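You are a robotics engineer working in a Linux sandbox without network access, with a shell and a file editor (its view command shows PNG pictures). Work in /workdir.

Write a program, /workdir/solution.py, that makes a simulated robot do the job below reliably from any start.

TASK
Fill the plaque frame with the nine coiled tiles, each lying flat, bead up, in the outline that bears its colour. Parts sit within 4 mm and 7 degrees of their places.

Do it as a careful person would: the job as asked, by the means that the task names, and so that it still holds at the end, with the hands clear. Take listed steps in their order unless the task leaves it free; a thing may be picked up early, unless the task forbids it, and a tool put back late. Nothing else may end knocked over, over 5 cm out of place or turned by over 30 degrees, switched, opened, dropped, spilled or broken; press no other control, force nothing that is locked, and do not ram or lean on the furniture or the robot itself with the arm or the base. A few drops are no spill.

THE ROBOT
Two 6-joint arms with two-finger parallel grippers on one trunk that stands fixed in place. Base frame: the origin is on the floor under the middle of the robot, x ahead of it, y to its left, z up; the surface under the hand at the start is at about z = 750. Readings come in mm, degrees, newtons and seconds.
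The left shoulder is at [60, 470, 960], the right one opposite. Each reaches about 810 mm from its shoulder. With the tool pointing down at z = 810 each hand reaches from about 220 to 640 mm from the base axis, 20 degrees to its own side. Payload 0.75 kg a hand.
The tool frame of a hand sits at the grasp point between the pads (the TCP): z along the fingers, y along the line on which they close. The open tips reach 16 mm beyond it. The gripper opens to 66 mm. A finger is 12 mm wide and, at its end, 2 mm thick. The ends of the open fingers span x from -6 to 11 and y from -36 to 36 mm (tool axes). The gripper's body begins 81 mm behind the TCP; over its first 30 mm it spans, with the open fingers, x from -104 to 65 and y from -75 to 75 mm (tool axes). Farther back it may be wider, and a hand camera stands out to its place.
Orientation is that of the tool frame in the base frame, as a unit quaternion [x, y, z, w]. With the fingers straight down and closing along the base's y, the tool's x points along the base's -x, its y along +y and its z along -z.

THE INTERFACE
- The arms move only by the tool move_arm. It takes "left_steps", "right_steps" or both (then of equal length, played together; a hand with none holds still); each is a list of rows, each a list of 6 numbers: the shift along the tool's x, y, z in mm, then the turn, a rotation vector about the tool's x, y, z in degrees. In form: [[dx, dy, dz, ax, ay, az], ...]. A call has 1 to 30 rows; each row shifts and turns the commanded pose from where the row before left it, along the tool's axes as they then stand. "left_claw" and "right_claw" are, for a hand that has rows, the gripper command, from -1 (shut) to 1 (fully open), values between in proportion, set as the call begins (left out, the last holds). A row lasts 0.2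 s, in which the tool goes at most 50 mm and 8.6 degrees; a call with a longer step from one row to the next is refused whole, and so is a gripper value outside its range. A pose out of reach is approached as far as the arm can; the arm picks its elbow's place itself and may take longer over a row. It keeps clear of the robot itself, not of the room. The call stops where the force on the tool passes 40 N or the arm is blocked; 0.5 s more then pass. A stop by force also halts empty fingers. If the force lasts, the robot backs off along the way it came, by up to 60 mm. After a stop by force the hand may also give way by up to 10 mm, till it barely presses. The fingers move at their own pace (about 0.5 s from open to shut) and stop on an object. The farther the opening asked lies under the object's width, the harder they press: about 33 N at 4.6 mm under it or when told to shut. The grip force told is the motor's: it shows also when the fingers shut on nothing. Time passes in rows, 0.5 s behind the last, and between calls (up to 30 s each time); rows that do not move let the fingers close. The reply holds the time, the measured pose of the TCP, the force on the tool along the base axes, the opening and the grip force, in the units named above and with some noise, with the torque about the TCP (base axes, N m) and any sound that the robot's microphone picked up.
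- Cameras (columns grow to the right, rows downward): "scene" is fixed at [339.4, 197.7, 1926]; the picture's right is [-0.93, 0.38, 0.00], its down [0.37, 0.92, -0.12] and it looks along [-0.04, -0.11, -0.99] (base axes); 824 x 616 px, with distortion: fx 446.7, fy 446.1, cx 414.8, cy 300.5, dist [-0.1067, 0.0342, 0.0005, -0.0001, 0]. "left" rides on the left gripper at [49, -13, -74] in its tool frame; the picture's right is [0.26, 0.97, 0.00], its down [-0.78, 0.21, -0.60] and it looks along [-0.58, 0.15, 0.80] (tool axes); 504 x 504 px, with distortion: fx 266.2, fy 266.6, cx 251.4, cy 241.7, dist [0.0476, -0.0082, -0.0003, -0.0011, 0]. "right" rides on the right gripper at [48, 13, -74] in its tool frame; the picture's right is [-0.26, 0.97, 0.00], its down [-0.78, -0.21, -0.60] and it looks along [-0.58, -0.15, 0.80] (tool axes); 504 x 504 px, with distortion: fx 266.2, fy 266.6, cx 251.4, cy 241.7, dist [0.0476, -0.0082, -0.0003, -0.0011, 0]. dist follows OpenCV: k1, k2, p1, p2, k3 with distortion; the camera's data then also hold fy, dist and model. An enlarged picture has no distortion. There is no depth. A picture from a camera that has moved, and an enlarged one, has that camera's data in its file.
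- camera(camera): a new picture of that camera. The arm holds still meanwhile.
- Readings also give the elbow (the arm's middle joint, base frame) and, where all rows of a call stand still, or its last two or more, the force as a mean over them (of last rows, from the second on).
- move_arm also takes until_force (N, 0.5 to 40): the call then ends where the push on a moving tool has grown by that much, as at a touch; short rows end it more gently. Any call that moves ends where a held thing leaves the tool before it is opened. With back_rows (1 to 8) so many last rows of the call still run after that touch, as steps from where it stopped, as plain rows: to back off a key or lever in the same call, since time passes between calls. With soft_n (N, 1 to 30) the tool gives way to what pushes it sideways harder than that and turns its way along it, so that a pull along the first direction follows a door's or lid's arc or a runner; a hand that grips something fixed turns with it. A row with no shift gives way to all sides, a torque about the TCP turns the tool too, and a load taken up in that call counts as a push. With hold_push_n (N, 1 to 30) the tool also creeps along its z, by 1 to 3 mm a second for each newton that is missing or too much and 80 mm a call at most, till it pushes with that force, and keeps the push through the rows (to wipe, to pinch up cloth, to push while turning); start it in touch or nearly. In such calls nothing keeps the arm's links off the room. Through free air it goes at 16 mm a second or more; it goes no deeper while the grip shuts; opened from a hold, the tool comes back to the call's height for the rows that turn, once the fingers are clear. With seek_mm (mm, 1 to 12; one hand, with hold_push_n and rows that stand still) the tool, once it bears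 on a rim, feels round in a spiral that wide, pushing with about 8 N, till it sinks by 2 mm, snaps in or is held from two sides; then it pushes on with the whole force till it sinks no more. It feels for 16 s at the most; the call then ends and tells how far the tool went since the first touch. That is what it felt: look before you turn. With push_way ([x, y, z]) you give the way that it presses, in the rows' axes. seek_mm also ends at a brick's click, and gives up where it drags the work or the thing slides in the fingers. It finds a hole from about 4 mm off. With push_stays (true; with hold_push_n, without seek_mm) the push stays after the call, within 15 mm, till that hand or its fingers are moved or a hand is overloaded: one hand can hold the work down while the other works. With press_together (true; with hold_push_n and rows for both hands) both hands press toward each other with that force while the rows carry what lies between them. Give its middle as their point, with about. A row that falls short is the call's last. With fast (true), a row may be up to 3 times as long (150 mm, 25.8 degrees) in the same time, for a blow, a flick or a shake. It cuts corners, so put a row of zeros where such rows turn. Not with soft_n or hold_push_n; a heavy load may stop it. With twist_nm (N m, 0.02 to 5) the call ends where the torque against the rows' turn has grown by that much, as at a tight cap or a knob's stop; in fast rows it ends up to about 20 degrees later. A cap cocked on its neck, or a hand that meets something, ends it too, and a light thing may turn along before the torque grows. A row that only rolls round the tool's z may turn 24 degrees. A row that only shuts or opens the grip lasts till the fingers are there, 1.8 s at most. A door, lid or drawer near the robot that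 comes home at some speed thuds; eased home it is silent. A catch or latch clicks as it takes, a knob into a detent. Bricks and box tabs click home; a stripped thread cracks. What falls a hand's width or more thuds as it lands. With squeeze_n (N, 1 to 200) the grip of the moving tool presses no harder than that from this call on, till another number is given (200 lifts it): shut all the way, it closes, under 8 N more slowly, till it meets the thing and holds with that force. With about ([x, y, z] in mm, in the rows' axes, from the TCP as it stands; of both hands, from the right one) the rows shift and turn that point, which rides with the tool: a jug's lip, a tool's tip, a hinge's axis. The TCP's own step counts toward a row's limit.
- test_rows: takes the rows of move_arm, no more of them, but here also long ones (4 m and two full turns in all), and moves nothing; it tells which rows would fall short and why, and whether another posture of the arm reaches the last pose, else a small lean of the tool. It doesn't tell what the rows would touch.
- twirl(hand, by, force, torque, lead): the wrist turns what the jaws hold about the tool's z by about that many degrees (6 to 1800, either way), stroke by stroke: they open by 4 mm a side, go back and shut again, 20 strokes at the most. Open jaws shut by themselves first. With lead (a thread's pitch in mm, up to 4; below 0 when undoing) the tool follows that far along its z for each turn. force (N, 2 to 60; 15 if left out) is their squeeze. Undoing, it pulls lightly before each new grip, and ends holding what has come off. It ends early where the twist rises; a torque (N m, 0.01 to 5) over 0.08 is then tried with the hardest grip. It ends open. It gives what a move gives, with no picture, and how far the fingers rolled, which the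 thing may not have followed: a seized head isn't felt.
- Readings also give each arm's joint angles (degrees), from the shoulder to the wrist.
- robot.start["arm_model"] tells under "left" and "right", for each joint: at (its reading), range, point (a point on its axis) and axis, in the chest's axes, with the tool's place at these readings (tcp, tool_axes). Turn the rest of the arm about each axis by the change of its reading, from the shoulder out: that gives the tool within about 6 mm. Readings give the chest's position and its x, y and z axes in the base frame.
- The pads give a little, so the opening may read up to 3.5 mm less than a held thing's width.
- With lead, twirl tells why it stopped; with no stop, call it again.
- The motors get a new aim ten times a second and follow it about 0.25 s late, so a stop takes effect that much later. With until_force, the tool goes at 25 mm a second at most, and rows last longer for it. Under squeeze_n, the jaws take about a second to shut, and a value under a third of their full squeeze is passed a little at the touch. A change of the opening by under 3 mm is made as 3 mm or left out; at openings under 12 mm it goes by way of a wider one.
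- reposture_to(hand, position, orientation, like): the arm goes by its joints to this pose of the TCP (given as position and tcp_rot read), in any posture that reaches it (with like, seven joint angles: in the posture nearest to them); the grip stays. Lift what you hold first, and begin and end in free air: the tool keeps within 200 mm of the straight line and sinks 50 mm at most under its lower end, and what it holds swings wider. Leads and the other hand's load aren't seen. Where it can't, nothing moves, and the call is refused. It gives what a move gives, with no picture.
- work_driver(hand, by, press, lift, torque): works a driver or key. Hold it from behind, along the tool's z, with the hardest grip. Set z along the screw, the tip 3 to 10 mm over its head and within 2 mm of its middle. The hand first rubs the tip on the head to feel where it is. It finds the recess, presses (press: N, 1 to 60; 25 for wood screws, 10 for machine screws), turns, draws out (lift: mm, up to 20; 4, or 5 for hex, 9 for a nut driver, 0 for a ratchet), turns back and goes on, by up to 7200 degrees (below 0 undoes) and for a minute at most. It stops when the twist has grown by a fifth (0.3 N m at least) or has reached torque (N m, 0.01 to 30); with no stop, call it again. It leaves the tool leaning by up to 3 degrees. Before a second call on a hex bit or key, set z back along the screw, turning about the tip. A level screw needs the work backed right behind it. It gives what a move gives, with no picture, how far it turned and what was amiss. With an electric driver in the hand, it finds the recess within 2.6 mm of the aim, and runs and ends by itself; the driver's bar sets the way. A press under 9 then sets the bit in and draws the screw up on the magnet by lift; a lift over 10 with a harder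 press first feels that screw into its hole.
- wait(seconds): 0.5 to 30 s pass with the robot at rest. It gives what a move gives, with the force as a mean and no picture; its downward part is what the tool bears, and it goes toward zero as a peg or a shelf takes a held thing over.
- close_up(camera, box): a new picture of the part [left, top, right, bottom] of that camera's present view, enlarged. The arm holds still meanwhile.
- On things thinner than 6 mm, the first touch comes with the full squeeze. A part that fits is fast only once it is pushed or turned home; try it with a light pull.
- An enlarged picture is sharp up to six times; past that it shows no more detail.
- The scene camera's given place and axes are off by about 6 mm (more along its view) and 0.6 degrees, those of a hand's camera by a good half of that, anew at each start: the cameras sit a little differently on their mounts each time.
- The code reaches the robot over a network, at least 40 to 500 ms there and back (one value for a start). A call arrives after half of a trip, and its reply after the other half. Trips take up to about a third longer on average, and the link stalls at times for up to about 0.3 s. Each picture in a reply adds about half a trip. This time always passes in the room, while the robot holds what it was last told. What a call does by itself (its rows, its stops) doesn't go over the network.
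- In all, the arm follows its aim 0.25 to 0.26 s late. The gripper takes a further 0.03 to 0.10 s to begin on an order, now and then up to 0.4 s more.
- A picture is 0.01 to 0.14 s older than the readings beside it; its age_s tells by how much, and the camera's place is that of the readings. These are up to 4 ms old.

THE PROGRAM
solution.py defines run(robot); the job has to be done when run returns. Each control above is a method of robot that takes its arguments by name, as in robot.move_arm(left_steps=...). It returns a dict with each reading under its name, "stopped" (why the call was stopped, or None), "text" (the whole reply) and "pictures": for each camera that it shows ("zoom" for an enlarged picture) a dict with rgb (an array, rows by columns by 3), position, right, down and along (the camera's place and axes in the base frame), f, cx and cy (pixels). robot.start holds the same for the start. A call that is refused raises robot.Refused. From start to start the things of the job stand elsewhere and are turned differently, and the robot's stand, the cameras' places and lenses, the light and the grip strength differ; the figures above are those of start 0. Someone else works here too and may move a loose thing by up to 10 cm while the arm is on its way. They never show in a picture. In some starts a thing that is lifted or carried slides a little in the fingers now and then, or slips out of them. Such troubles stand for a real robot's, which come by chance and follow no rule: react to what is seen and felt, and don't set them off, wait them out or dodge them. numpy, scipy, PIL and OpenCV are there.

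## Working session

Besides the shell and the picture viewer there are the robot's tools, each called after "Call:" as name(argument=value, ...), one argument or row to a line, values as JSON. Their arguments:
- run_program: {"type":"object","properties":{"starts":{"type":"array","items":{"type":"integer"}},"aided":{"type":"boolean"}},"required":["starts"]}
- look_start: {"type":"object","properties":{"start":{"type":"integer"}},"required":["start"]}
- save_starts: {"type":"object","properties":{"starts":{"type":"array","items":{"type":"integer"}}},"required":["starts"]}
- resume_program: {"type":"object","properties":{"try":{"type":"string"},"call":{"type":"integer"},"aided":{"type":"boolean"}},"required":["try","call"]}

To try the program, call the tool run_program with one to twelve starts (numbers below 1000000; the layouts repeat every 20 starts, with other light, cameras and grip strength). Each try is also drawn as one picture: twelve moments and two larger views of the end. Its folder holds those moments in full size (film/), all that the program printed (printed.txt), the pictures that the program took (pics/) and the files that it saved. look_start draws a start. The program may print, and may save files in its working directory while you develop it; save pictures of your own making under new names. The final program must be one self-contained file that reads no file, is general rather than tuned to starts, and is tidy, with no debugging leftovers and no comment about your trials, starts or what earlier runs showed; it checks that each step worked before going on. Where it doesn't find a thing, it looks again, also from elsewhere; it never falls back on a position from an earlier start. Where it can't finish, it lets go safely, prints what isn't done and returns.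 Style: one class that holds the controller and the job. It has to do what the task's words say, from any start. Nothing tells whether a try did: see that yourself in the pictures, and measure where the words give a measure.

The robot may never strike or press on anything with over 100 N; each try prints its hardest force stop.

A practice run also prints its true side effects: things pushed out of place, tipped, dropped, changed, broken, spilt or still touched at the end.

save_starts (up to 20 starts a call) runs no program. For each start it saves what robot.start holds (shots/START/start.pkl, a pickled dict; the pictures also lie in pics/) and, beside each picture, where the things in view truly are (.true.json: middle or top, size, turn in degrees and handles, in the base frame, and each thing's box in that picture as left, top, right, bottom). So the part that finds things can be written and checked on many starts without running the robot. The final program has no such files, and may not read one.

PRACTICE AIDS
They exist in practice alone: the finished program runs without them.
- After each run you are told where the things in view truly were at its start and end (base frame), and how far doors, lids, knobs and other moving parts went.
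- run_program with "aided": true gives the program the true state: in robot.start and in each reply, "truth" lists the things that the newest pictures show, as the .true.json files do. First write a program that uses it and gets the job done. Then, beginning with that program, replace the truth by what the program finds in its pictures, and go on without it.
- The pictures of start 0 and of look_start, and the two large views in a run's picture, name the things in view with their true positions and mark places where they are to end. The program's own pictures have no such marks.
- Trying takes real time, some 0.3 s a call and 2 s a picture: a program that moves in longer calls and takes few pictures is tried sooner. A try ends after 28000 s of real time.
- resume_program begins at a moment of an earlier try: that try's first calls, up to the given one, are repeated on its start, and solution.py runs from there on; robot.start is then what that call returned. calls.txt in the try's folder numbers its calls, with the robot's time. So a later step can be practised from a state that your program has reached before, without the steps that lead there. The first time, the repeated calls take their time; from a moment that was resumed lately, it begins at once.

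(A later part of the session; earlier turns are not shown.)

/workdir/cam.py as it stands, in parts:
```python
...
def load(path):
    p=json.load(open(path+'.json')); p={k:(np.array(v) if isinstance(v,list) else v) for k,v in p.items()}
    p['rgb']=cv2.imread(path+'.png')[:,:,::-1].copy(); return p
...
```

```bash
cd /workdir && sed -n 288,400p src/d_job.py && cat x_lost.py
```

```text
    def check(self):
        """Measures the plaque and the tiles in it, and looks for whatever has got lost."""
        if self.plaque is not None and self.inspect():
            self.park()
            for name in self.inspect():
                self.forget(name)
        if self.needs_survey:
            self.survey()

    def forget(self, colour):
        if colour in self.places:
            self.lost[colour] = self.places.pop(colour)
        self.laid.pop(colour, None)
        self.needs_survey = True

    def survey(self):
        """Looks from above for whatever is not found yet, with the arms out of the way."""
        self.park()
        self.needs_survey = False
        if self.plaque is None:
            self.find_plaque(bright_rectangles(self.overview(), 5))
        if self.plaque is None:
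            return
        for radius in (190, 135):
            spacing = 1.25 * radius
            lattice = [flat_pose(x, y, BOARD_Z, 0) for x in np.arange(170 + spacing / 2, 640, spacing)
                       for y in np.arange(-540 + spacing / 2, 860, spacing)]
            lattice.sort(key=lambda place: abs(place[0, 3] - self.plaque[0, 3]) + distance(place, self.plaque) / 4)
            for centre in lattice:
                self.find_tiles(centre, radius)
        if not self.astray():
            self.find_leaning()
        self.needs_survey = len(self.places) < len(TILES) and bool(self.astray())

    def scout(self):
        """Looks over the table with the hand cameras for what the scene camera has not found."""
        rectangles = []
        for arm in self.arms:
            self.unpark(arm)
            for y in (620, 450, 280, 110) if arm.side > 0 else (-400, -230, -60):
                if len(self.places) < len(TILES):
                    self.go(arm, flat_pose(290, y, 1000, 0) @ DOWN)
                if self.plaque is None:
                    rectangles += bright_rectangles(self.look(arm), 1)
                for x in (290, 450) if self.plaque is not None else ():
                    self.find_tiles(flat_pose(x, y, BOARD_Z, 0), 135, arm)
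            self.park()
        self.find_plaque(rectangles)

    def find_plaque(self, guesses):
        for guess in guesses:
            view = self.zoom(guess, 150)
            yaws = [half + yaw for half in (0, 180) for yaw in range(-10, 11, 2)]
            place = search_plaque(view, guess, [], 30, yaws)[0]
            for _ in range(2):
                fit = refine(view, place, [], edges=lambda frame, reach: paper_marks(view, frame, [], reach),
                             doubt=(20, 20, 15, 0.2, 0.2, 15))
                place = fit.pose
            if fit.score > FAIR_FIT:
                self.scene_shift = pose((0, 0, FLOOR_Z - place[2, 3]))
                self.plaque = levelled(place, FLOOR_Z)
                self.ground += list(apply(place, at_height(OUTSIDE * ((1, 1), (1, -1), (-1, 1), (-1, -1)), 0.0)))
                self.rim_look = rim_profiles(view, place, 0)[2]
                dots = grid(3, 3, 0.0, 1.0).reshape(-1, 3)
                self.dot_hues = {colour: hue_at(view, place @ home_of(tile), dots) for colour, tile in TILES.items()}
                return

    def find_tiles(self, centre, radius, arm=None):
        if len(self.places) < len(TILES):
            view = self.zoom(centre, radius, arm)
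            for matches in spot_tiles(view, centre[:2, 3], radius):
                self.identify(view, matches)

    def find_leaning(self):
        """Finds the clearest of the lost tiles that lean on something; it may hide the others."""
        found = []
        for colour in self.lost.keys() - self.places.keys():
            centre = levelled(self.lost[colour], BOARD_Z)
            fit = fit_leaning(self.zoom(centre, 110), TILES[colour], self.dot_hues, centre[:2, 3], 110)
            apart = all(np.linalg.norm((fit.pose - place)[:3, 3]) > 12 for place in self.places.values())
            if fit.score > 0.5 and fit.support > 80 and apart:
                found.append((fit.score, colour, fit.pose))
        if found:
            _, colour, place = max(found, key=lambda item: item[0])
            self.places[colour] = place

    def identify(self, view, matches):
        """Takes a patch of cord for the tile whose shape and colour it has, if there is one."""
        def likeness(colour, fit):
            hue = hue_at(view, fit.pose, cord_points(TILES[colour])[0])
            return fit.score - 0.15 * np.linalg.norm(hue - self.dot_hues[colour])

        likeliest = sorted(TILES, key=lambda colour: -likeness(colour, matches[colour]))[:4]
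        if any(distance(matches[likeliest[0]].pose, place) < 20 for place in self.places.values()):
            return
        found = []
        for colour in (colour for colour in likeliest if colour not in self.laid):
            for half in (0, 180):
                fit = fit_tile(view, TILES[colour], matches[colour].pose @ flat_pose(0, 0, 0, half), 8, 8, doubt=LOOSE)
                if fit.score > 0.7 and fit.support > 80:
                    found.append((likeness(colour, fit), colour, fit))
            if any(fit.score > 0.8 for *_, fit in found):
                break
        if found:
            _, colour, fit = max(found, key=lambda item: item[0])
            self.places[colour] = fit.pose
            self.ground.append(fit.pose[:3, 3])

    def inspect(self):
        """Measures the plaque and the tiles in it from above; gives the names of what does not show."""
        guess, laid = self.plaque, [(TILES[colour], local) for colour, local in self.laid.items()]

        def edges(frame, width):

class Lost(Debug):
    scouted=False; blind=True; shifted=()
    def scout(s):
        s.blind=False; dbg('!! SCOUT known',list(s.places),s.plaque is not None); n=set(s.places); Debug.scout(s); dbg('!! SCOUTED',{c:six(s.places[c]) for c in set(s.places)-n},s.plaque is not None)
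    def find_plaque(s,g):
        if not s.blind: Debug.find_plaque(s,g)
    def find_tiles(s,centre,radius,arm=None):
        n=set(s.places); Debug.find_tiles(s,centre,radius,arm)
        if arm is None:
            for c in set(s.places)-n:
                if c in('white','brown','red') and not s.tries[c]: del s.places[c]
    def align(s,arm,aim):
        k=len(s.laid)
        if k in (1,4,7) and k not in s.shifted:
            s.shifted+=(k,); d={1:(40,-70,0,8),4:(-15,20,0,-4),7:(-60,70,0,-15)}[k]; dbg('!! SHIFT',d)
            s.plaque=s.plaque@flat_pose(*d)
        return Debug.align(s,arm,aim)
def run(robot):
    global SPY
    SPY=Spy(robot); job=Lost(SPY); t=time.time()
    try: job.run()
    finally:
        dbg('time',time.time()-t); pickle.dump(REC,open('rec.pkl','wb'))
```

```bash
cd /workdir && cat src/a_geometry.py src/c_arm.py
```

```text
"""Fills the plaque frame with the nine coiled tiles.

Lengths are in mm, angles in degrees, and poses are 4 x 4 matrices.
"""
from collections import namedtuple
from contextlib import suppress
from functools import lru_cache
from types import SimpleNamespace

import cv2
import numpy as np
from numpy.linalg import inv as inverse
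from scipy.optimize import minimize
from scipy.spatial import ConvexHull
from scipy.spatial.transform import Rotation

# The plaque, in its own axes: the origin is in the middle of its floor.
MESH = np.array([[(-92.8, 68.8), (-19.8, 68.8), (21.9, 68.8), (92.8, 68.8)],
                 [(-92.8, 29.8), (-37.8, 16.7), (39.0, 30.7), (92.8, 13.7)],
                 [(-92.8, -11.9), (-23.8, -30.1), (24.0, -16.0), (92.8, -33.1)],
                 [(-92.8, -68.8), (-41.7, -68.8), (39.9, -68.8), (92.8, -68.8)]])
COLOURS = ("beige", "purple", "pink", "blue", "red", "white", "brown", "yellow", "green")
PAPER = np.array([92.1, 68.1])        # half sizes of the printed sheet,
WALLS = np.array([93.5, 69.5])        # of the opening
OUTSIDE = np.array([105.5, 81.5])     # and of the whole frame
RIM = 8.0
CLEARANCE = 2.6                       # the gap that a tile is given on its way in, where there is room
FLOOR_Z = BOARD_Z = 758.0             # the heights of the plaque's floor and of the boards that bear the tiles

# A tile, in its own axes: the origin is on its underside, under the bead.
INSET = 0.55                          # by so much it is smaller than its outline
THICKNESS, HEIGHT, BEAD_WIDTH = 8.0, 25.0, 14.0
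BEAD = np.array([0, 0, (THICKNESS + HEIGHT) / 2])
CORD_Z, CORD_PITCH, CORD_FIRST = 7.0, 2.5, 1.25

Tile = namedtuple("Tile", "colour home corners normals offsets")


# ---------------------------------------------------------------- geometry

def pose(position=(0, 0, 0), turn=(0, 0, 0)):
    """The pose with this position and this rotation vector."""
    result = np.eye(4)
    result[:3, :3] = cv2.Rodrigues(np.radians(np.asarray(turn, float)))[0]
    result[:3, 3] = position
    return result


def flat_pose(x, y, z, yaw):
    return pose((x, y, z), (0, 0, yaw))


def apply(matrix, points):
    return np.asarray(points, float) @ matrix[:3, :3].T + matrix[:3, 3]


def turn_of(matrix):
    return np.degrees(Rotation.from_matrix(matrix[:3, :3]).as_rotvec())


def yaw_of(matrix):
    return np.degrees(np.arctan2(matrix[1, 0] - matrix[0, 1], matrix[0, 0] + matrix[1, 1]))


def tilt_of(matrix):
    return np.degrees(np.arccos(np.clip(matrix[2, 2], -1, 1)))


def difference(goal, now):
    """The shift and the turn from one pose to another, in the axes that both are given in."""
    return np.r_[goal[:3, 3] - now[:3, 3], turn_of(goal @ inverse(now))]


def moved(matrix, change):
    """A pose after a shift and a turn about its own origin, both in the axes that it is given in."""
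    result = pose(turn=change[3:]) @ matrix
    result[:3, 3] = matrix[:3, 3] + change[:3]
    return result


def raised(matrix, height):
    return pose((0, 0, height)) @ matrix


def distance(first, second):
    """How far apart two poses lie, seen from above."""
    return np.linalg.norm(first[:2, 3] - second[:2, 3])


def levelled(matrix, z):
    return flat_pose(*matrix[:2, 3], z, yaw_of(matrix))


def at_height(points, z):
    return np.concatenate([points, np.full(points.shape[:-1] + (1,), z)], -1)


def unit(vectors):
    return vectors / np.linalg.norm(vectors, axis=-1, keepdims=True)


def make_tile(index):
    """The tile that belongs in one outline of the plaque."""
    row, column = divmod(index, 3)
    cell = MESH[[row + 1, row + 1, row, row], [column, column + 1, column + 1, column]]
    following = np.roll(cell, -1, 0)
    areas = cell[:, 0] * following[:, 1] - cell[:, 1] * following[:, 0]
    home = areas @ (cell + following) / (3 * areas.sum())
    normals = unit(following - cell) @ np.array([[0, 1], [-1, 0]])
    offsets = (normals * (cell - home)).sum(1) + INSET
    corners = np.array([np.linalg.solve(normals[[i - 1, i]], offsets[[i - 1, i]]) for i in range(4)])
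    return Tile(COLOURS[index], home, corners, normals, offsets)


TILES = {colour: make_tile(index) for index, colour in enumerate(COLOURS)}


def insets(tile, points):
    """How far points in a tile's plane lie inside each of its four edges."""
    return points[..., :2] @ tile.normals.T - tile.offsets


def outline(tile, place):
    return apply(place, at_height(tile.corners, 0.0))


def gap(tile, place, other, other_place):
    """The width of the gap between two tiles; it is below zero where they overlap."""
    relative = inverse(place) @ other_place
    return max((-insets(tile, outline(other, relative))).min(0).max(),
               (-insets(other, outline(tile, inverse(relative)))).min(0).max())


def walls_at(tile):
    """Toward which side, along x and y, a tile's outline borders on a wall."""
    return np.sign(tile.home) * (np.abs(tile.home) > 20)


def home_of(tile):
    return flat_pose(*tile.home, 0, 0)


def off_plaque(plaque, points, margin):
    """Which points lie beside the plaque by more than a margin."""
    return (np.abs(apply(inverse(plaque), points)[..., :2]) > OUTSIDE + margin).any(-1)


def lies_flat(place):
    """Whether a tile at a pose in the plaque rests on its floor."""
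    return tilt_of(place) < 3.8 and place[2, 3] < 3.5


def wall_gaps(tile, place):
    return WALLS - np.abs(outline(tile, place)[:, :2]).max(0)


def gaps_around(tile, place, laid):
    """The gaps between a tile at a pose in the plaque and the walls and the tiles laid."""
    return np.array([*wall_gaps(tile, place), *(gap(tile, place, TILES[name], other) for name, other in laid.items())])


def roomiest_entry(tile, laid):
    """The pose near a tile's outline at which it goes in with most room beside the walls and the tiles laid."""
    def crowding(change):
        gaps = gaps_around(tile, home_of(tile) @ flat_pose(*change[:2], 0, change[2]), laid)
        return 0.5 * np.logaddexp.reduce(-2 * np.r_[gaps, CLEARANCE]) + (0.1, 0.1, 0.2) @ change ** 2

    change = minimize(crowding, np.zeros(3), method="Nelder-Mead",
                      options={"initial_simplex": 0.6 * np.eye(4, 3), "xatol": 0.03, "fatol": 0.01}).x
    return home_of(tile) @ flat_pose(*change[:2], 0, change[2])


# ---------------------------------------------------------------- the arms

Chain = namedtuple("Chain", "points axes angles tool")
JOINTS = [0, 1, 3, 4, 5, 6]           # the third of the seven readings is no joint
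DOWN = pose(turn=(0, 180, 0))
FULL_OPENING = 66.0
ERROR_SIZES = np.array([1.0, 1.5, 1.5, 2.5, 2.5, 2.5, 10, 10, 5, 1.0, 1.0, 0.3])


def make_chain(model, chest):
    tool = np.eye(4)
    tool[:3, :3] = Rotation.from_matrix(np.transpose(model["tool_axes"])).as_matrix()
    tool[:3, 3] = model["tcp"]
    return Chain(apply(chest, model["point"])[JOINTS], unit(np.array(model["axis"])[JOINTS]) @ chest[:3, :3].T,
                 np.array(model["at"])[JOINTS], chest @ tool)


def forward(chain, joints):
    """The tool's pose, a point on each joint's axis, and the axes."""
    link, points, axes = np.eye(4), [], []
    for point, axis, angle in zip(chain.points, chain.axes, joints - chain.angles):
        points.append(apply(link, point))
        axes.append(link[:3, :3] @ axis)
        hinge = pose(turn=angle * axis)
        hinge[:3, 3] = point - hinge[:3, :3] @ point
        link = link @ hinge
    return link @ chain.tool, np.array(points), np.array(axes)


def levers(points, axes, place):
    """How a place shifts and turns for each degree about each axis."""
    return np.c_[np.radians(np.cross(axes, place - points)), axes].T


def solve_joints(chain, goal, joints):
    """The joint angles near the given ones that bring the tool to a pose."""
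    for _ in range(60):
        tool, points, axes = forward(chain, joints)
        miss, jacobian = difference(goal, tool), levers(points, axes, tool[:3, 3])
        if np.abs(miss).max() < 1e-3:
            break
        step = np.linalg.solve(jacobian.T @ jacobian + 1e-3 * np.eye(6), jacobian.T @ miss)
        joints = joints + step * min(1, 15 / np.abs(step).max())
    return joints


def half_turns(angle):
    return (angle + 180) % 360 - 180


def bearing(chain, position):
    x, y = (position - chain.points[1])[:2]
    return np.degrees(np.arctan2(y, x))


def to_stance(chain, tool):
    """A downward tool pose as position, lean about x and y, and roll away from the arm's own bearing."""
    upright = tool @ DOWN
    axis = np.cross((0, 0, 1), upright[:3, 2])
    lean = axis * tilt_of(upright) / (np.linalg.norm(axis) + 1e-12)
    return np.r_[tool[:3, 3], lean[:2], half_turns(yaw_of(upright) - bearing(chain, tool[:3, 3]))]


def from_stance(chain, stance):
    yaw = stance[5] + bearing(chain, stance[:3])
    return pose(stance[:3], (*stance[3:5], 0)) @ flat_pose(0, 0, 0, yaw) @ DOWN


def route(chain, start, goal, step=30.0, turn=7.0):
    """Poses along the straight way between two downward poses, on which the wrist keeps within its roll."""
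    first, last = to_stance(chain, start), to_stance(chain, goal)
    count = 1
    while True:
        poses = [from_stance(chain, stance) for stance in np.linspace(first, last, count + 1)]
        rows = np.array(rows_through(poses))
        excess = max(np.linalg.norm(rows[:, :3], axis=1).max() / step, np.linalg.norm(rows[:, 3:], axis=1).max() / turn)
        if excess <= 1:
            return poses[1:]
        count = int(count * excess) + 1


def rows_through(poses):
    steps = [inverse(before) @ after for before, after in zip(poses, poses[1:])]
    return [[*map(float, step[:3, 3]), *map(float, turn_of(step))] for step in steps]


def make_arm(name, start):
    """What is known about one arm.

    Its errors are six joint offsets, a shift of its foot and a bend of its hand.
    Its lag is how far the joints trail their command on the way down.
    """
    chest = pose(start["chest position"])
    chest[:3, :3] = Rotation.from_matrix(np.transpose(start["chest axes"])).as_matrix()
    chain = make_chain(start["arm_model"][name], chest)
    mount = inverse(read_pose(start, name)) @ make_view(start["pictures"][name]).camera
    return SimpleNamespace(name=name, side=np.sign(chain.points[0, 1]), chain=chain, mount=mount, eye=mount,
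                           errors=np.zeros(12), covariance=np.diag(ERROR_SIZES ** 2), lag=np.zeros(6),
                           joints=chain.angles, tool=chain.tool, command=read_pose(start, name),
                           wrist=np.linalg.norm(chain.tool[:3, 3] - chain.points[4]),
                           opening=FULL_OPENING, upward_force=0.0, held=None, is_calibrated=False)


def read_pose(reply, name):
    tool = pose(reply[f"{name}_position"])
    tool[:3, :3] = Rotation.from_quat(reply[f"{name}_tcp_rot"]).as_matrix()
    return tool


def true_tool(arm):
    """Where the fingers are, as far as the arm's errors are known."""
    return pose(arm.errors[6:9]) @ forward(arm.chain, arm.joints + arm.errors[:6])[0] @ pose(turn=arm.errors[9:])


def command_for(arm, goal):
    """The pose to command so that the fingers come to the goal."""
    goal = pose(-arm.errors[6:9]) @ goal @ pose(turn=-arm.errors[9:])
    seed = np.array([-bearing(arm.chain, goal[:3, 3]), 30, 80, 0, 70, to_stance(arm.chain, goal)[5]])
    return forward(arm.chain, solve_joints(arm.chain, goal, seed) - arm.errors[:6] + arm.lag)[0]


def hand_view(arm, picture):
    """A picture of an arm's camera, placed by what is known of the arm's errors."""
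    view = make_view(picture)
    camera = arm.tool @ arm.eye @ inverse(forward(arm.chain, arm.joints)[0] @ arm.mount) @ view.camera
    return view._replace(camera=camera, hand=(inverse(arm.eye), arm.opening))


def learn_errors(arm, seen, known, doubt):
    """Corrects the arm's errors by a known thing that its camera sees; gives where it is seen then."""
    tool, (_, points, axes) = arm.tool, forward(arm.chain, arm.joints + arm.errors[:6])
    jacobian = np.c_[levers(points, axes, seen[:3, 3]), np.eye(6, 3), levers(tool[:3, 3], tool[:3, :3].T, seen[:3, 3])]
    miss, covariance = difference(known, seen), arm.covariance + np.diag((0.05 * ERROR_SIZES) ** 2)
    trust = np.linalg.inv(jacobian @ covariance @ jacobian.T + np.diag(np.square(doubt)))
    if miss @ trust @ miss < 30:
        gain = covariance @ jacobian.T @ trust
        arm.errors, arm.covariance = arm.errors + gain @ miss, covariance - gain @ jacobian @ covariance
        arm.tool = true_tool(arm)
    return arm.tool @ inverse(tool) @ seen


def unlearn_errors(arm):
    arm.errors, arm.covariance = np.zeros(12), np.diag(ERROR_SIZES ** 2)
    arm.tool = true_tool(arm)


# ---------------------------------------------------------------- ways to hold a tile

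GRIP_POINT = np.array([2.3, 0.0, 10.3])       # where the bead's middle lies between the pads
BODY = np.array([(-104, 35, -81), (-104, -35, -81), (68, 35, -70), (68, -35, -70),
                 (25, 75, -81), (25, -75, -81), (-40, 75, -81), (-40, -75, -81)])
LEANS = np.repeat([0, 8, -8, 15, -15, 22, -22, 29, -29, -36], 36)
GRASPS = np.array([flat_pose(*BEAD, 10 * index) @ pose(turn=(0, lean, 0)) @ DOWN
                   @ pose(-GRIP_POINT) for index, lean in enumerate(LEANS)])


def squash(view):
    """How the fingers' squeeze narrows the tile that they hold, as a mapping of the base frame."""
    return tool_in(view) @ np.diag([1, np.clip(view.hand[1] / 13, 0.75, 1), 1, 1]) @ inverse(tool_in(view))


def beyond(values, limit, scale):
    return (np.maximum(values - limit, 0) / scale) ** 2


def strain(arm, tools):
    """How awkward each of these tool poses is for an arm; without end where it cannot take them."""
    offsets = tools[:, :3, 3] - arm.chain.points[1] - arm.errors[6:9]
    wrists = offsets - arm.wrist * tools[:, :3, 2]
    stretch, reach = np.linalg.norm(wrists + (0, 0, 50), axis=1), np.linalg.norm(offsets[:, :2], axis=1)
    yaws = np.arctan2(-tools[:, 1, 0] - tools[:, 0, 1], tools[:, 1, 1] - tools[:, 0, 0])
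    roll = np.abs(half_turns(np.degrees(yaws - np.arctan2(wrists[:, 1], wrists[:, 0]))))
    lean = np.degrees(np.arccos(-np.clip(tools[:, 2, 2], -1, 1)))
    ahead, heights = (tools[:, axis, 3:] + tools[:, axis, :3] @ BODY.T for axis in (0, 2))
    overhang = np.maximum(ahead.max(1) - tools[:, 0, 3] - 70, 0) / 8 * np.clip((ahead.max(1) - 380) / 60, 0, 1)
    costs = (beyond(stretch, 535, 20) + beyond(stretch, 570, 3) + beyond(reach, 590, 20) + beyond(roll, 135, 15)
             + beyond(lean, 0, 13) + beyond(-ahead.min(1), -184, 5) + overhang)
    return np.where((stretch < 594) & (roll < 160) & (ahead.min(1) > 145) & (heights.min(1) > 790), costs, np.inf)


def blindness(tile):
    """For each grasp, how little of the plaque the hand's camera sees while the tile is set in, and how aslant."""
    marks = grid(*PAPER, 0.0, 8.0).reshape(-1, 3) - (*tile.home, 0)
    ahead, aside = GRASPS[:, :3, 0] @ marks.T, GRASPS[:, :3, 1] @ marks.T
    seen = (ahead > 5) & (ahead < 70) & (np.abs(aside) < 95) & (insets(tile, marks).min(1) < -5)
    return beyond(-seen.sum(1), -90, 24) + beyond(-LEANS, 8, 7)


def resemblance(grasp):
    """For each grasp, how much it is like this one, from 0 to 1."""
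    angles = np.degrees(Rotation.from_matrix(GRASPS[:, :3, :3] @ grasp[:3, :3].T).magnitude())
    return np.exp(-(angles / 35) ** 2)


def clear_spots(view, plaque, places, ground):
    """Free places between points that are known to lie on the table, and how rough they look."""
    step, centre = 4.0, flat_pose(380, 0, BOARD_Z, 0)
    plane = grid(220, 400, 0.0, step)
    image = cv2.medianBlur(np.log(sample(view, centre, plane) + 20).astype(np.float32), 3)
    edges = cv2.morphologyEx(image, cv2.MORPH_GRADIENT, np.ones((3, 3))).max(-1)
    roughness = cv2.dilate(edges, cv2.getStructuringElement(cv2.MORPH_ELLIPSE, (19, 19)))[12:-12:2, 12:-12:2]
    points = apply(centre, plane[12:-12:2, 12:-12:2])
    sides = ConvexHull(np.array(ground)[:, :2]).equations
    free = off_plaque(plaque, points, 46) & (points[..., :2] @ sides[:, :2].T + sides[:, 2] < 0).all(-1)
    for place in places:
        free &= np.linalg.norm(points[..., :2] - place[:2, 3], axis=-1) > 88
    return points[free], np.minimum(roughness[free] / 0.12, 3.3) ** 2
```

```bash
cd /workdir && cat src/b_vision.py
```

```text
# ---------------------------------------------------------------- pictures

# A picture with the pose of its camera. For a hand's camera, hand holds the
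# tool's pose in the camera's axes and the opening of the fingers.
View = namedtuple("View", "rgb camera lens hand")
Fit = namedtuple("Fit", "pose score support")
Marks = namedtuple("Marks", "points normals shifts weights")
PIXEL = 0.4
NOWHERE = 1e6                         # the shift of a mark that is not found
# Sections of a finger and of its slide, as z, the x of their front, and their thickness.
FINGER = ((17.5, 8, 5), (9, 10, 9), (0, 12.5, 13), (-10, 15, 18), (-20, 17, 23), (-30, 19, 28), (-40, 21, 200))


def make_view(picture):
    camera = np.eye(4)
    axes = np.array([picture["right"], picture["down"], picture["along"]], float).T
    camera[:3, :3] = Rotation.from_matrix(axes).as_matrix()
    camera[:3, 3] = picture["position"]
    lens = (picture["f"], picture.get("fy", picture["f"]), picture["cx"], picture["cy"],
            *picture.get("dist", np.zeros(5))[:4])
    return View(np.asarray(picture["rgb"], np.float32), camera, lens, None)


def tool_in(view):
    """The tool's pose at the moment of a hand camera's picture."""
    return view.camera @ view.hand[0]


def project(view, frame, points):
    """The pixels of points that are given in the axes of a frame."""
    fx, fy, cx, cy, k1, k2, p1, p2 = view.lens
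    local = apply(inverse(view.camera) @ frame, points)
    depth = np.maximum(local[..., 2], 1e-3)
    x, y = np.clip(local[..., 0] / depth, -1.6, 1.6), np.clip(local[..., 1] / depth, -1.6, 1.6)
    r2 = x * x + y * y
    radial = 1 + r2 * (k1 + k2 * r2)
    return np.stack([fx * (x * radial + 2 * p1 * x * y + p2 * (r2 + 2 * x * x)) + cx,
                     fy * (y * radial + 2 * p2 * x * y + p1 * (r2 + 2 * y * y)) + cy], -1)


def in_sight(view, frame, points):
    """Which points lie in the picture and are not behind the camera's own fingers."""
    pixels = project(view, frame, points)
    seen = (pixels > 1).all(-1) & (pixels < np.array(view.rgb.shape[1::-1]) - 2).all(-1)
    if view.hand is not None:
        tool, opening = view.hand
        eye = inverse(tool)[:3, 3]
        rays = apply(inverse(view.camera @ tool) @ frame, points) - eye
        for z, front, thickness in FINGER:
            crossing = eye + rays * ((z - eye[2]) / np.maximum(rays[..., 2:], 1e-3))
            outward = np.abs(crossing[..., 1]) - opening / 2
            seen &= (crossing[..., 0] > front) | (outward < -2) | (outward > thickness)
    return seen


def sample(view, frame, points):
    """The colours at a two-dimensional array of points."""
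    pixels = project(view, frame, points).astype(np.float32)
    return cv2.remap(view.rgb, pixels[..., 0], pixels[..., 1], cv2.INTER_CUBIC,
                     borderMode=cv2.BORDER_REPLICATE).clip(0, 255)


@lru_cache(maxsize=32)
def grid(half_x, half_y, z=0.0, step=PIXEL):
    """Points of a plane, with x along the columns and y along the rows."""
    x, y = (np.arange(-round(half / step), round(half / step) + 1) * step for half in (half_x, half_y))
    return at_height(np.stack(np.meshgrid(x, y), -1), z)


def blur(image, size, step=PIXEL):
    if np.iscomplexobj(image):
        return blur(image.real, size, step) + 1j * blur(image.imag, size, step)
    return cv2.GaussianBlur(np.ascontiguousarray(image, np.float32), (0, 0), size / step)


def stripes(colours, step=PIXEL):
    """The part of a plane's brightness that varies as finely as the cords, at even contrast."""
    brightness = np.log(colours.mean(-1) + 15)
    band = blur(brightness, 0.35, step) - blur(brightness, 0.8, step)
    return band / np.sqrt(blur(band * band, 1.8, step) + 0.006 ** 2)


def grain(colours, step=PIXEL):
    """The direction of fine stripes as a doubled angle; the length is near 1 for clear ones."""
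    brightness = np.log(colours.mean(-1) + 15)
    band = blur(brightness, 0.35, step) - blur(brightness, 0.8, step)
    down, across = np.gradient(band, step)
    slope = across + 1j * down
    return blur(slope * slope, 1.2, step) / (blur(np.abs(slope) ** 2, 1.2, step) + 0.015 ** 2)


def behind_tile(tile, eye, points):
    """Which points a tile or its bead hides from an eye; both are given in the tile's axes."""
    rays = (eye - points) / (eye[2] - points[..., 2:])
    hidden = np.zeros(points.shape[:-1], bool)
    for z in (0.0, THICKNESS):
        crossing = points + rays * (z - points[..., 2:])
        hidden |= (points[..., 2] < z + 2) & (insets(tile, crossing).min(-1) > -1.5)
    return hidden | behind_bead(eye, points)


def behind_bead(eye, points):
    rays = (eye - points) / (eye[2] - points[..., 2:])
    z = points[..., 2] - (points * rays)[..., :2].sum(-1) / ((rays[..., :2] ** 2).sum(-1) + 1e-9)
    nearest = points + rays * (np.clip(z, THICKNESS + 2, HEIGHT - 2) - points[..., 2])[..., None]
    return np.hypot(nearest[..., 0], nearest[..., 1]) < BEAD_WIDTH / 2 + 2


def unhidden(view, frame, points, others):
    """Which points are in sight, given other tiles as (tile, pose) pairs."""
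    seen = in_sight(view, frame, points)
    for tile, place in others:
        back = inverse(place)
        seen &= ~behind_tile(tile, apply(back, view.camera[:3, 3]), apply(back @ frame, points))
    return seen


def cord_points(tile, step=1.6):
    """Points spread over a tile's coil, and the direction across the cord at each."""
    points = grid(48, 38, CORD_Z, step).reshape(-1, 3)
    depths = insets(tile, points)
    keep = (depths.min(1) > 0.5) & (np.hypot(points[:, 0], points[:, 1]) > BEAD_WIDTH / 2 + 2.5)
    return points[keep], tile.normals[depths[keep].argmin(1)]


def match_grain(field, step, points, normals, yaws):
    """Finds the shift and the yaw at which the normals at these points agree best with a grain field."""
    half = int(np.linalg.norm(points, axis=1).max() / step) + 2
    image = np.dstack([field.real, field.imag]).astype(np.float32)
    best = (-1.0, np.zeros(2), 0.0)
    for yaw in yaws:
        spin = np.exp(1j * np.radians(yaw))
        places = (points[:, 0] + 1j * points[:, 1]) * spin / step
        doubled = ((normals[:, 0] + 1j * normals[:, 1]) * spin) ** 2
        pattern = np.zeros((2 * half + 1, 2 * half + 1, 2), np.float32)
        np.add.at(pattern, (np.rint(places.imag).astype(int) + half, np.rint(places.real).astype(int) + half),
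                  np.c_[doubled.real, doubled.imag])
        scores = cv2.matchTemplate(image, pattern, cv2.TM_CCORR) / len(points)
        _, score, _, place = cv2.minMaxLoc(scores)
        if score > best[0]:
            best = (score, (np.array(place) + half - (np.array(field.shape[::-1]) - 1) / 2) * step, yaw)
    return best


def search_plane(view, frame, points, normals, reach, yaws, others=()):
    """Slides and turns a frame in its own plane until marks on it match the picture's grain."""
    half = 1.2 * (int((np.linalg.norm(points[:, :2], axis=1).max() + reach) / 1.2) + 3)
    plane = grid(half, half, float(np.median(points[:, 2])))
    field = grain(sample(view, frame, plane))[::3, ::3] * unhidden(view, frame, plane[::3, ::3], others)
    score, shift, yaw = match_grain(field, 3 * PIXEL, points[:, :2], normals, yaws)
    return frame @ flat_pose(*shift, 0, yaw), score


def mark_jacobian(eye, marks):
    """How marks seem to shift along their normals as the frame that bears them shifts and turns."""
    rays = marks.points - eye
    lever = at_height(marks.normals, 0.0)
    lever[:, 2] = -(marks.normals * rays[:, :2]).sum(1) / rays[:, 2]
    return np.c_[lever, np.radians(np.cross(marks.points, lever))]


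def solve_step(jacobian, shifts, weights, spread, pull, stiffness):
    """A robust least-squares step, drawn toward pull with the given stiffness matrix."""
    step = np.zeros(jacobian.shape[1])
    for width in (4 * spread, 2 * spread, spread):
        robust = weights / (1 + ((shifts - jacobian @ step) / width) ** 2)
        step = np.linalg.solve(jacobian.T @ (jacobian * robust[:, None]) + stiffness,
                               jacobian.T @ (robust * shifts) + stiffness @ pull)
    return step


def join_marks(groups):
    empty = Marks(np.zeros((0, 3)), np.zeros((0, 2)), np.zeros(0), np.zeros(0))
    return Marks(*map(np.concatenate, zip(empty, *groups)))


def wrap(shifts):
    return (shifts + CORD_PITCH / 2) % CORD_PITCH - CORD_PITCH / 2


def read_cords(view, frame, members, others, span=1):
    """Marks on the cords of tiles that ride on a frame, given as (tile, pose in the frame).

    Their shifts are known only up to whole cords. Also gives the pairs of marks
    that lie span apart along one edge's cords, and how well each mark agrees.
    """
    plane = grid(48, 38.4, CORD_Z)
    coarse = plane[::4, ::4]
    groups, pairs, agreement, count = [], [np.zeros((0, 2), int)], [np.zeros((0, 2))], 0
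    for tile, local in members:
        place = frame @ local
        neighbours = [(other, frame @ spot) for other, spot in members if other is not tile]
        seen = unhidden(view, place, coarse, [*others, *neighbours])
        seen &= ~behind_bead(apply(inverse(place), view.camera[:3, 3]), coarse)
        depths = insets(tile, plane)
        depth, nearest = depths.min(-1), depths.argmin(-1)
        usable = cv2.resize(seen.astype(np.float32), plane.shape[1::-1]) * np.clip(depth - 0.3, 0, 1)
        if usable.sum() < 300:
            continue
        waves = stripes(sample(view, place, plane)) * np.exp(-2j * np.pi * (depth - CORD_FIRST) / CORD_PITCH)
        agreement.append(np.c_[waves.real[usable > 0.5], usable[usable > 0.5]])
        for edge in range(4):
            area = usable * (nearest == edge)
            keep = (area[::4, ::4] > 0.5) & (blur(area, 1.5)[::4, ::4] > 0.4)
            phases = blur(waves * area, 1.5)[::4, ::4][keep]
            normals = np.tile(local[:2, :2] @ tile.normals[edge], (len(phases), 1))
            groups.append(Marks(apply(local, coarse[keep]), normals, -np.angle(phases) * CORD_PITCH / (2 * np.pi),
                                0.06 * np.abs(phases) ** 2))
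            index = np.full(keep.shape, -1)
            index[keep] = count + np.arange(len(phases))
            count += len(phases)
            for near, far in ((index[:-span], index[span:]), (index[:, :-span], index[:, span:])):
                pairs.append(np.stack([near, far], -1)[(near >= 0) & (far >= 0)])
    return join_marks(groups), np.concatenate(pairs), np.concatenate(agreement).prod(1) / 0.7


def no_marks(frame, reach):
    return join_marks([])


def improve(view, frame, members, others, edges, guess, doubt, span=0):
    """One step toward the true pose; with a span it goes by the cords' spacing and direction alone."""
    cords, pairs, agreement = read_cords(view, frame, members, others, max(span, 1))
    lines = edges(frame, 3.0 if span else 1.2)
    eye = apply(inverse(frame), view.camera[:3, 3])
    jacobian, shifts, weights = mark_jacobian(eye, cords), cords.shifts, cords.weights
    if span:
        near, far = pairs.T
        jacobian = np.r_[jacobian[far] - jacobian[near], 0.02 * span * jacobian]
        shifts = np.r_[wrap(shifts[far] - shifts[near]), 0 * shifts]
        weights = np.r_[np.sqrt(weights[far] * weights[near]), weights] * 6
    step = solve_step(np.r_[jacobian, mark_jacobian(eye, lines)], np.r_[shifts, lines.shifts],
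                      np.r_[weights, lines.weights], 0.2 + 0.05 * span,
                      difference(inverse(frame) @ guess, np.eye(4)), np.diag((0.25 / np.array(doubt)) ** 2))
    hits = lines.weights * (np.abs(lines.shifts) < 0.4)
    total = 0.01 * len(agreement) + lines.weights.sum() + 5
    return Fit(frame @ pose(step[:3], step[3:]), (0.01 * agreement.sum() + hits.sum()) / total, total - 5)


def shift_candidates(view, frame, members, others, edges, reach):
    """The shifts within the plane at which the cords fit, the best first."""
    shifts = grid(*reach, 0.0, 0.2)[..., :2]
    cords, lines = read_cords(view, frame, members, others)[0], edges(frame, 3.0)
    scores = np.exp(-((lines.shifts - shifts @ lines.normals.T) / 0.5) ** 2) @ lines.weights
    directions, index = np.unique(cords.normals, axis=0, return_inverse=True)
    for number, normal in enumerate(directions):
        own = index.ravel() == number
        phase = np.exp(2j * np.pi * cords.shifts[own] / CORD_PITCH) @ cords.weights[own]
        scores = scores + (phase * np.exp(-2j * np.pi * (shifts @ normal) / CORD_PITCH)).real
    peaks = (scores >= cv2.dilate(scores, np.ones((7, 7)))) & (scores >= 0.4 * scores.max())
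    order = np.argsort(-scores[peaks] * (1 - 0.04 * np.linalg.norm(shifts[peaks], axis=1)))
    return shifts[peaks][order[:6]] if scores.max() > 0 else np.zeros((1, 2))


def outline_contrast(view, frame, members, others):
    """How clearly the tiles' edges stand out, summed over their length; it tells the outermost cord from the next."""
    total = 0.0
    for tile, local in members:
        place = frame @ local
        points, normals = along_segments(zip(tile.corners, np.roll(tile.corners, -1, 0)), CORD_Z, 1.0, 3.0)
        neighbours = [(other, frame @ spot) for other, spot in members if other is not tile]
        side_shows = ((points - apply(inverse(place), view.camera[:3, 3]))[:, :2] * normals).sum(1) > 0
        seen = unhidden(view, place, points, [*others, *neighbours])
        points[side_shows, 2] = 0.5
        across = at_height(normals, 0.0) * CORD_PITCH / 2
        inner, outer = np.log(sample(view, place, np.array([points + across, points - across])) + 20)
        total += seen @ (np.tanh(np.linalg.norm(inner - outer, axis=1) / 0.5) - 0.5)
    return total


def refine(view, frame, members, others=(), edges=no_marks, guess=None, doubt=(20, 20, 20, 15, 15, 15),
           reach=(4.4, 4.4), spans=(2, 3, 5)):
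    """The exact pose of a frame that is placed to within reach; doubt is that of the guessed pose."""
    terms = (members, others, edges, frame if guess is None else guess, doubt)
    for span in spans:
        frame = improve(view, frame, *terms, span).pose
    fits = []
    for shift in shift_candidates(view, frame, members, others, edges, reach):
        fit = Fit(frame @ pose((*shift, 0)), 0, 0)
        for _ in range(3):
            fit = improve(view, fit.pose, *terms)
        fits.append(fit)
    best = max(fits, key=lambda fit: (fit.score - 0.4) * (fit.support + 5)
               + 0.15 * outline_contrast(view, fit.pose, members, others))
    return improve(view, best.pose, *terms)


def fit_tile(view, tile, guess, reach, turn, others=(), doubt=(20, 20, 20, 15, 15, 15)):
    """Finds a tile within reach and turn of a guessed pose."""
    members = [(tile, np.eye(4))]
    points, normals = cord_points(tile)
    place = search_plane(view, guess, points, normals, reach, np.arange(-turn, turn + 1, 4.0), others)[0]
    for span in (1, 2, 2):
        place = improve(view, place, members, others, no_marks, place, doubt, span).pose
    place = search_plane(view, place, points, normals, 5, [0], others)[0]
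    return refine(view, place, members, others, guess=guess, doubt=doubt)


def fit_held(view, tile, guess, lean):
    """Finds a tile whose bead lies midway between the pads; it may have slid, turned, or tipped by about lean."""
    tool = tool_in(view)
    across = guess[:3, :3].T @ tool[:3, 1]
    local = inverse(flat_pose(*BEAD, np.degrees(np.arctan2(-across[0], across[1]))))
    frame = guess @ inverse(local)
    frame[:3, 3] -= (inverse(tool) @ frame)[1, 3] * tool[:3, 1]
    fit = refine(view, frame, [(tile, local)], doubt=(3, 1, 2, lean, lean, 15), reach=(5.6, 1.6), spans=(1, 2, 2, 3, 5))
    return fit._replace(pose=fit.pose @ local)


# ---------------------------------------------------------------- the plaque in a picture

def along_segments(segments, z, spacing=3.0, margin=5.0):
    """Points along segments, and the normals to their left."""
    points, normals = [], []
    for start, end in segments:
        way = unit(end - start)
        distances = np.arange(margin, np.linalg.norm(end - start) - margin, spacing)
        points.append(start + distances[:, None] * way)
        normals.append(np.tile((-way[1], way[0]), (len(distances), 1)))
    return at_height(np.concatenate(points), z), np.concatenate(normals)


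def along_rectangle(half, z, spacing=3.0):
    corners = half * np.array([(1, 1), (-1, 1), (-1, -1), (1, -1)])
    return along_segments(zip(corners, np.roll(corners, -1, 0)), z, spacing)


def along_lines(spacing=3.0):
    rows = [(MESH[r, c], MESH[r, c + 1]) for r in (1, 2) for c in range(3)]
    columns = [(MESH[r, c], MESH[r + 1, c]) for c in (1, 2) for r in range(3)]
    return along_segments(rows + columns, 0.0, spacing)


def profiles(view, frame, points, normals, reach):
    """The brightness across marks, every 0.1 mm."""
    offsets = np.arange(-round(reach * 10), round(reach * 10) + 1) / 10
    across = points[:, None] + offsets[:, None] * at_height(normals, 0.0)[:, None]
    along = at_height(normals[:, ::-1] * (1, -1), 0.0)[:, None]
    brightness = np.mean([sample(view, frame, across + step * along).mean(-1) for step in (-1, 0, 1)], 0)
    return cv2.GaussianBlur(brightness, (21, 1), 2.5)


def peak_marks(points, normals, response, valid, weight):
    """Marks at the peaks of responses that are given across them every 0.1 mm."""
    peak = response.argmax(1)
    valid = valid[np.arange(len(peak)), peak] & (peak > 0) & (peak < response.shape[1] - 1)
    shifts = np.where(valid, (peak - (response.shape[1] - 1) / 2) / 10, NOWHERE)
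    return Marks(points, normals, shifts, np.full(len(peak), weight))


def paper_marks(view, plaque, others, reach):
    """Marks on the printed lines and on the sheet's edge, where nothing hides them."""
    eye = apply(inverse(plaque), view.camera[:3, 3])
    groups = []
    for is_line, (points, normals) in ((True, along_lines()), (False, along_rectangle(PAPER, 0.0))):
        over_rim = points + (eye - points) * RIM / eye[2]
        seen = (np.abs(over_rim[:, :2]) < WALLS - 0.7).all(1)
        for side in (-1.5, 1.5):
            seen &= unhidden(view, plaque, points + side * at_height(normals, 0.0), others)
        if not seen.any():
            continue
        points, normals = points[seen], normals[seen]
        level = profiles(view, plaque, points, normals, reach + 1.3)
        before, here, after = level[:, :-26], level[:, 13:-13], level[:, 26:]
        if is_line:
            groups.append(peak_marks(points, normals, before + after - 2 * here,
                                     np.minimum(before, after) > 1.03 * here + 2, 1.0))
        else:
            groups.append(peak_marks(points, normals, level[:, 17:-9] - level[:, 9:-17], after > 1.3 * before + 5, 0.4))
    return join_marks(groups)


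def rim_profiles(view, plaque, reach):
    """Points on the middle of the rim, their normals and the fine detail of the brightness across them."""
    points, normals = along_rectangle((WALLS + OUTSIDE + 2.5) / 2, RIM, 6.0)
    level = np.log(profiles(view, plaque, points, normals, 6.5 + reach + 0.5) + 15)
    return points, normals, level[:, 10:] - level[:, :-10]


def rim_marks(view, plaque, reference, reach):
    """Marks on the rim, by its look in an earlier picture of the same camera."""
    points, normals, detail = rim_profiles(view, plaque, reach)
    response = np.array([cv2.matchTemplate(now[None], then[None], cv2.TM_CCORR_NORMED)[0]
                         for now, then in zip(detail, reference)])
    return peak_marks(points, normals, response, response > 0.75, 1.0)


def plaque_features(laid):
    """Points and normals of all that shows a direction on a plaque with tiles laid as (tile, pose) pairs."""
    points, normals = along_lines(1.0)
    features = [(points, normals), along_rectangle(PAPER, 0.0, 2.0), along_rectangle(OUTSIDE, RIM, 2.0)]
    for tile, place in laid:
        points, normals = cord_points(tile, 3.2)
        features.append((apply(place, points), normals @ place[:2, :2].T))
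    return [np.concatenate(part) for part in zip(*features)]


def search_plaque(view, guess, laid, reach, yaws, others=()):
    """The plaque's pose to about 2 mm, and a score."""
    points, normals = plaque_features(laid)
    eye = apply(inverse(guess), view.camera[:3, 3])
    height = CORD_Z / 2
    points = eye + (points - eye) * ((eye[2] - height) / (eye[2] - points[:, 2:]))
    return search_plane(view, guess, points, normals, reach, yaws, others)


def bright_rectangles(view, count):
    """The likeliest poses of an empty plaque, up to a half turn: a bright sheet with a dark rim on all sides."""
    step, centre = 3.0, flat_pose(400, 0, FLOOR_Z, 0)
    plane, window = grid(420, 750, 0.0, step), grid(135, 135, 0.0, step)
    image = np.log(sample(view, centre, plane).min(-1) + 25).astype(np.float32)
    margin, found = len(window) // 2, []
    for yaw in range(0, 180, 5):
        local = apply(flat_pose(0, 0, 0, -yaw), window)[..., :2]
        contrasts = []
        for axis, sign in ((0, 1), (0, -1), (1, 1), (1, -1)):
            outward = sign * local[..., axis] - WALLS[axis]
            beside = np.abs(local[..., 1 - axis]) < PAPER[1 - axis]
            sheet, rim = beside & (outward > -20) & (outward < -5), beside & (outward > 0) & (outward < 10)
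            contrasts.append(cv2.matchTemplate(image, np.float32(sheet / sheet.sum() - rim / rim.sum()), cv2.TM_CCORR))
        scores = np.min(contrasts, 0)
        peaks = np.nonzero(scores >= cv2.dilate(scores, np.ones((21, 21))))
        found += [(scores[r, c], centre @ flat_pose(*plane[r + margin, c + margin], yaw)) for r, c in zip(*peaks)]
    chosen = []
    for _, place in sorted(found, key=lambda item: -item[0]):
        if len(chosen) < count and all(distance(place, other) > 40 for other in chosen):
            chosen.append(place)
    return chosen


# ---------------------------------------------------------------- tiles in a picture

def hue_of(colours):
    """Colours without their brightness."""
    levels = np.log(colours + 20)
    return levels - levels.mean(-1, keepdims=True)


def hue_at(view, frame, points):
    return hue_of(np.median(sample(view, frame, points[None])[0], 0))


def spot_tiles(view, centre, half):
    """Places of the table that show coiled cord; for each, every tile's best pose there and its score."""
    step, frame = 0.6, flat_pose(*centre, BOARD_Z, 0)
    plane = grid(half, half, CORD_Z, step)
    field = grain(sample(view, frame, plane), step)[::3, ::3] * in_sight(view, frame, plane[::3, ::3])
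    plane, step = plane[::3, ::3], 3 * step
    strength = blur(np.abs(field), 12, step) - 0.7 * np.abs(blur(field, 12, step))
    peaks = (strength >= cv2.dilate(strength, np.ones((21, 21)))) & (strength > 0.15)
    padded = np.pad(field, 38)

    def match(tile, row, column):
        points, normals = cord_points(tile, 2.4)
        window = padded[row:row + 77, column:column + 77]
        score, shift, yaw = match_grain(window, step, points[:, :2], normals, range(0, 360, 8))
        return Fit(frame @ flat_pose(*(plane[row, column, :2] + shift), 0, yaw), score, 0)

    spots, places = [], []
    for peak in zip(*np.nonzero(peaks)):
        first = match(TILES[COLOURS[0]], *peak)
        if first.score > 0.43 and all(distance(first.pose, place) > 10 for place in places):
            places.append(first.pose)
            spots.append({colour: match(tile, *peak) for colour, tile in TILES.items()})
    return spots


def fit_leaning(view, tile, hues, centre, half):
    """Finds a tile that leans steeply on something, at the place that shows most cord of its hue."""
    step, frame = 0.6, flat_pose(*centre, BOARD_Z, 0)
    plane = grid(half, half, HEIGHT, step)
    colours = sample(view, frame, plane)
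    misses = np.linalg.norm(hue_of(blur(colours, 2, step))[..., None, :] - [hues[name] for name in COLOURS], axis=-1)
    cord = (misses.argmin(-1) == COLOURS.index(tile.colour)) * np.abs(grain(colours, step))
    spot = plane.reshape(-1, 3)[blur(cord, 10, step).argmax()]
    leans = [lean * np.array([np.cos(way), np.sin(way), 0]) for lean in (20, 40) for way in np.arange(8) * np.pi / 4]
    points, normals = cord_points(tile, 2.4)
    guesses = [search_plane(view, raised(frame, -CORD_Z) @ pose(spot, lean), points, normals, 15, range(0, 360, 8))
               for lean in leans]
    fits = [fit_tile(view, tile, guess, 5, 8, doubt=(20, 20, 8, 15, 15, 15))
            for guess, _ in sorted(guesses, key=lambda item: -item[1])[:8]]
    return max(fits, key=lambda fit: fit.score - (tilt_of(fit.pose) > 55))


# ---------------------------------------------------------------- the fingers in a picture

def finger_contrast(view, shifts):
    """How clearly the dark fingers' outline shows in a hand's picture, were they shifted so in the tool's axes."""
    points, ways = [], []
    for side in (1, -1):
        y = side * (view.hand[1] / 2 + 0.3)
        edges = (((13.3, y + side * 15.5, -14), (7.5, y + side * 1.4, 16)), ((7.5, y, 16), (-2.5, y, 16)),
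                 ((-2.5, y, 16), (-6.6, y, -14)))
        for (start, end), count in zip(np.array(edges), (14, 10, 16)):
            points += list(start + np.linspace(0.08, 0.92, count)[:, None] * (end - start))
            ways += [side * unit(end - start)] * count
    points, tool = np.array(points), tool_in(view)
    tangents = unit(project(view, tool, points + 0.1 * np.array(ways)) - project(view, tool, points))
    pixels = project(view, tool, points + shifts[:, None]).astype(np.float32)
    down, across = (cv2.remap(slope, pixels[..., 0], pixels[..., 1], cv2.INTER_LINEAR)
                    for slope in np.gradient(cv2.GaussianBlur(np.log(view.rgb.mean(-1) + 15), (0, 0), 1.5)))
    return np.tanh((down * tangents[:, 0] - across * tangents[:, 1]) / 0.12).mean(1)


def find_fingertips(views):
    """How far the fingertips lie from where a hand's pictures put them, in the tool's axes, and a score."""
    axes, shift = views[0].hand[0][:3, :3], np.zeros(3)
    for side_reach, depth_reach, count in ((11, 18, 33), (1.2, 3, 13)):
        sideways, depths = np.linspace(-side_reach, side_reach, count), np.linspace(-depth_reach, depth_reach, 19)
        shifts = shift + np.stack(np.meshgrid(sideways, sideways, depths), -1).reshape(-1, 3) @ axes
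        scores = np.mean([finger_contrast(view, shifts) for view in views], 0)
        shift = shifts[scores.argmax()]
    return shift, scores.max()
```

```bash
cd /workdir && ls shots | head -30 && python3 - <<'E'
import json,glob,collections
top=collections.defaultdict(list)
for f in sorted(glob.glob('shots/*/pics/*scene*.true.json')):
    d=json.load(open(f))
    things=d if isinstance(d,list) else d.get('things',d)
    if f.startswith('shots/0/'): print(json.dumps(things)[:700])
    for t in things:
        p=t.get('middle') or t.get('top'); s=t.get('size')
        if p and s:
            z=p[2]+(s[2]/2 if 'middle' in t else 0)
            if z>850: top[t['name']].append((round(p[0]),round(p[1]),round(z)))
for k,v in top.items(): print(k,v)
E
```

```text
0
1
10
11
12
13
14
15
16
17
18
19
2
3
4
5
6
7
8
9
[{"name": "plaque frame", "centre": [351.0, 87.0, 758.0], "size": [211.0, 163.0, 16.0], "yaw": -93.0, "tilt": 0, "foot_top_z": [750.0, 766.0], "box": [354, 269, 437, 360]}, {"name": "coiled tile", "centre": [384.0, 549.0, 771.0], "size": [68.0, 56.0, 25.0], "yaw": -123.0, "tilt": 12, "foot_top_z": [750.0, 792.0], "box": [437, 469, 462, 496]}, {"name": "coiled tile", "centre": [249.0, -325.0, 770.0], "size": [80.0, 52.0, 25.0], "yaw": 18.0, "tilt": 0, "foot_top_z": [758.0, 783.0], "box": [358, 144, 384, 172]}, {"name": "coiled tile", "centre": [384.0, 263.0, 770.0], "size": [68.0, 52.0, 25.0], "yaw": 76.0, "tilt": 0, "foot_top_z": [758.0, 783.0], "box": [398, 364, 417, 393]}, {"name": "coiled
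```

```bash
cd /workdir && python3 - <<'E'
import json,glob,collections
top=collections.defaultdict(list); tiles=[]; pl=[]
for f in sorted(glob.glob('shots/*/pics/*scene*.true.json')):
    for t in json.load(open(f)):
        if 'foot_top_z' in t:
            p=t['centre']; z=t['foot_top_z'][1]
            if z>850: top[t['name']].append((round(p[0]),round(p[1]),round(z)))
            if t['name']=='coiled tile': tiles.append(p)
            if t['name']=='plaque frame': pl.append(p)
for k,v in top.items(): print(k,v)
import numpy as np
tiles=np.array(tiles); print(tiles.min(0),tiles.max(0),len(tiles)); print(np.array(pl).min(0),np.array(pl).max(0))
E
```

```text
Traceback (most recent call last):
  File "<stdin>", line 12, in <module>
ValueError: zero-size array to reduction operation minimum which has no identity
```

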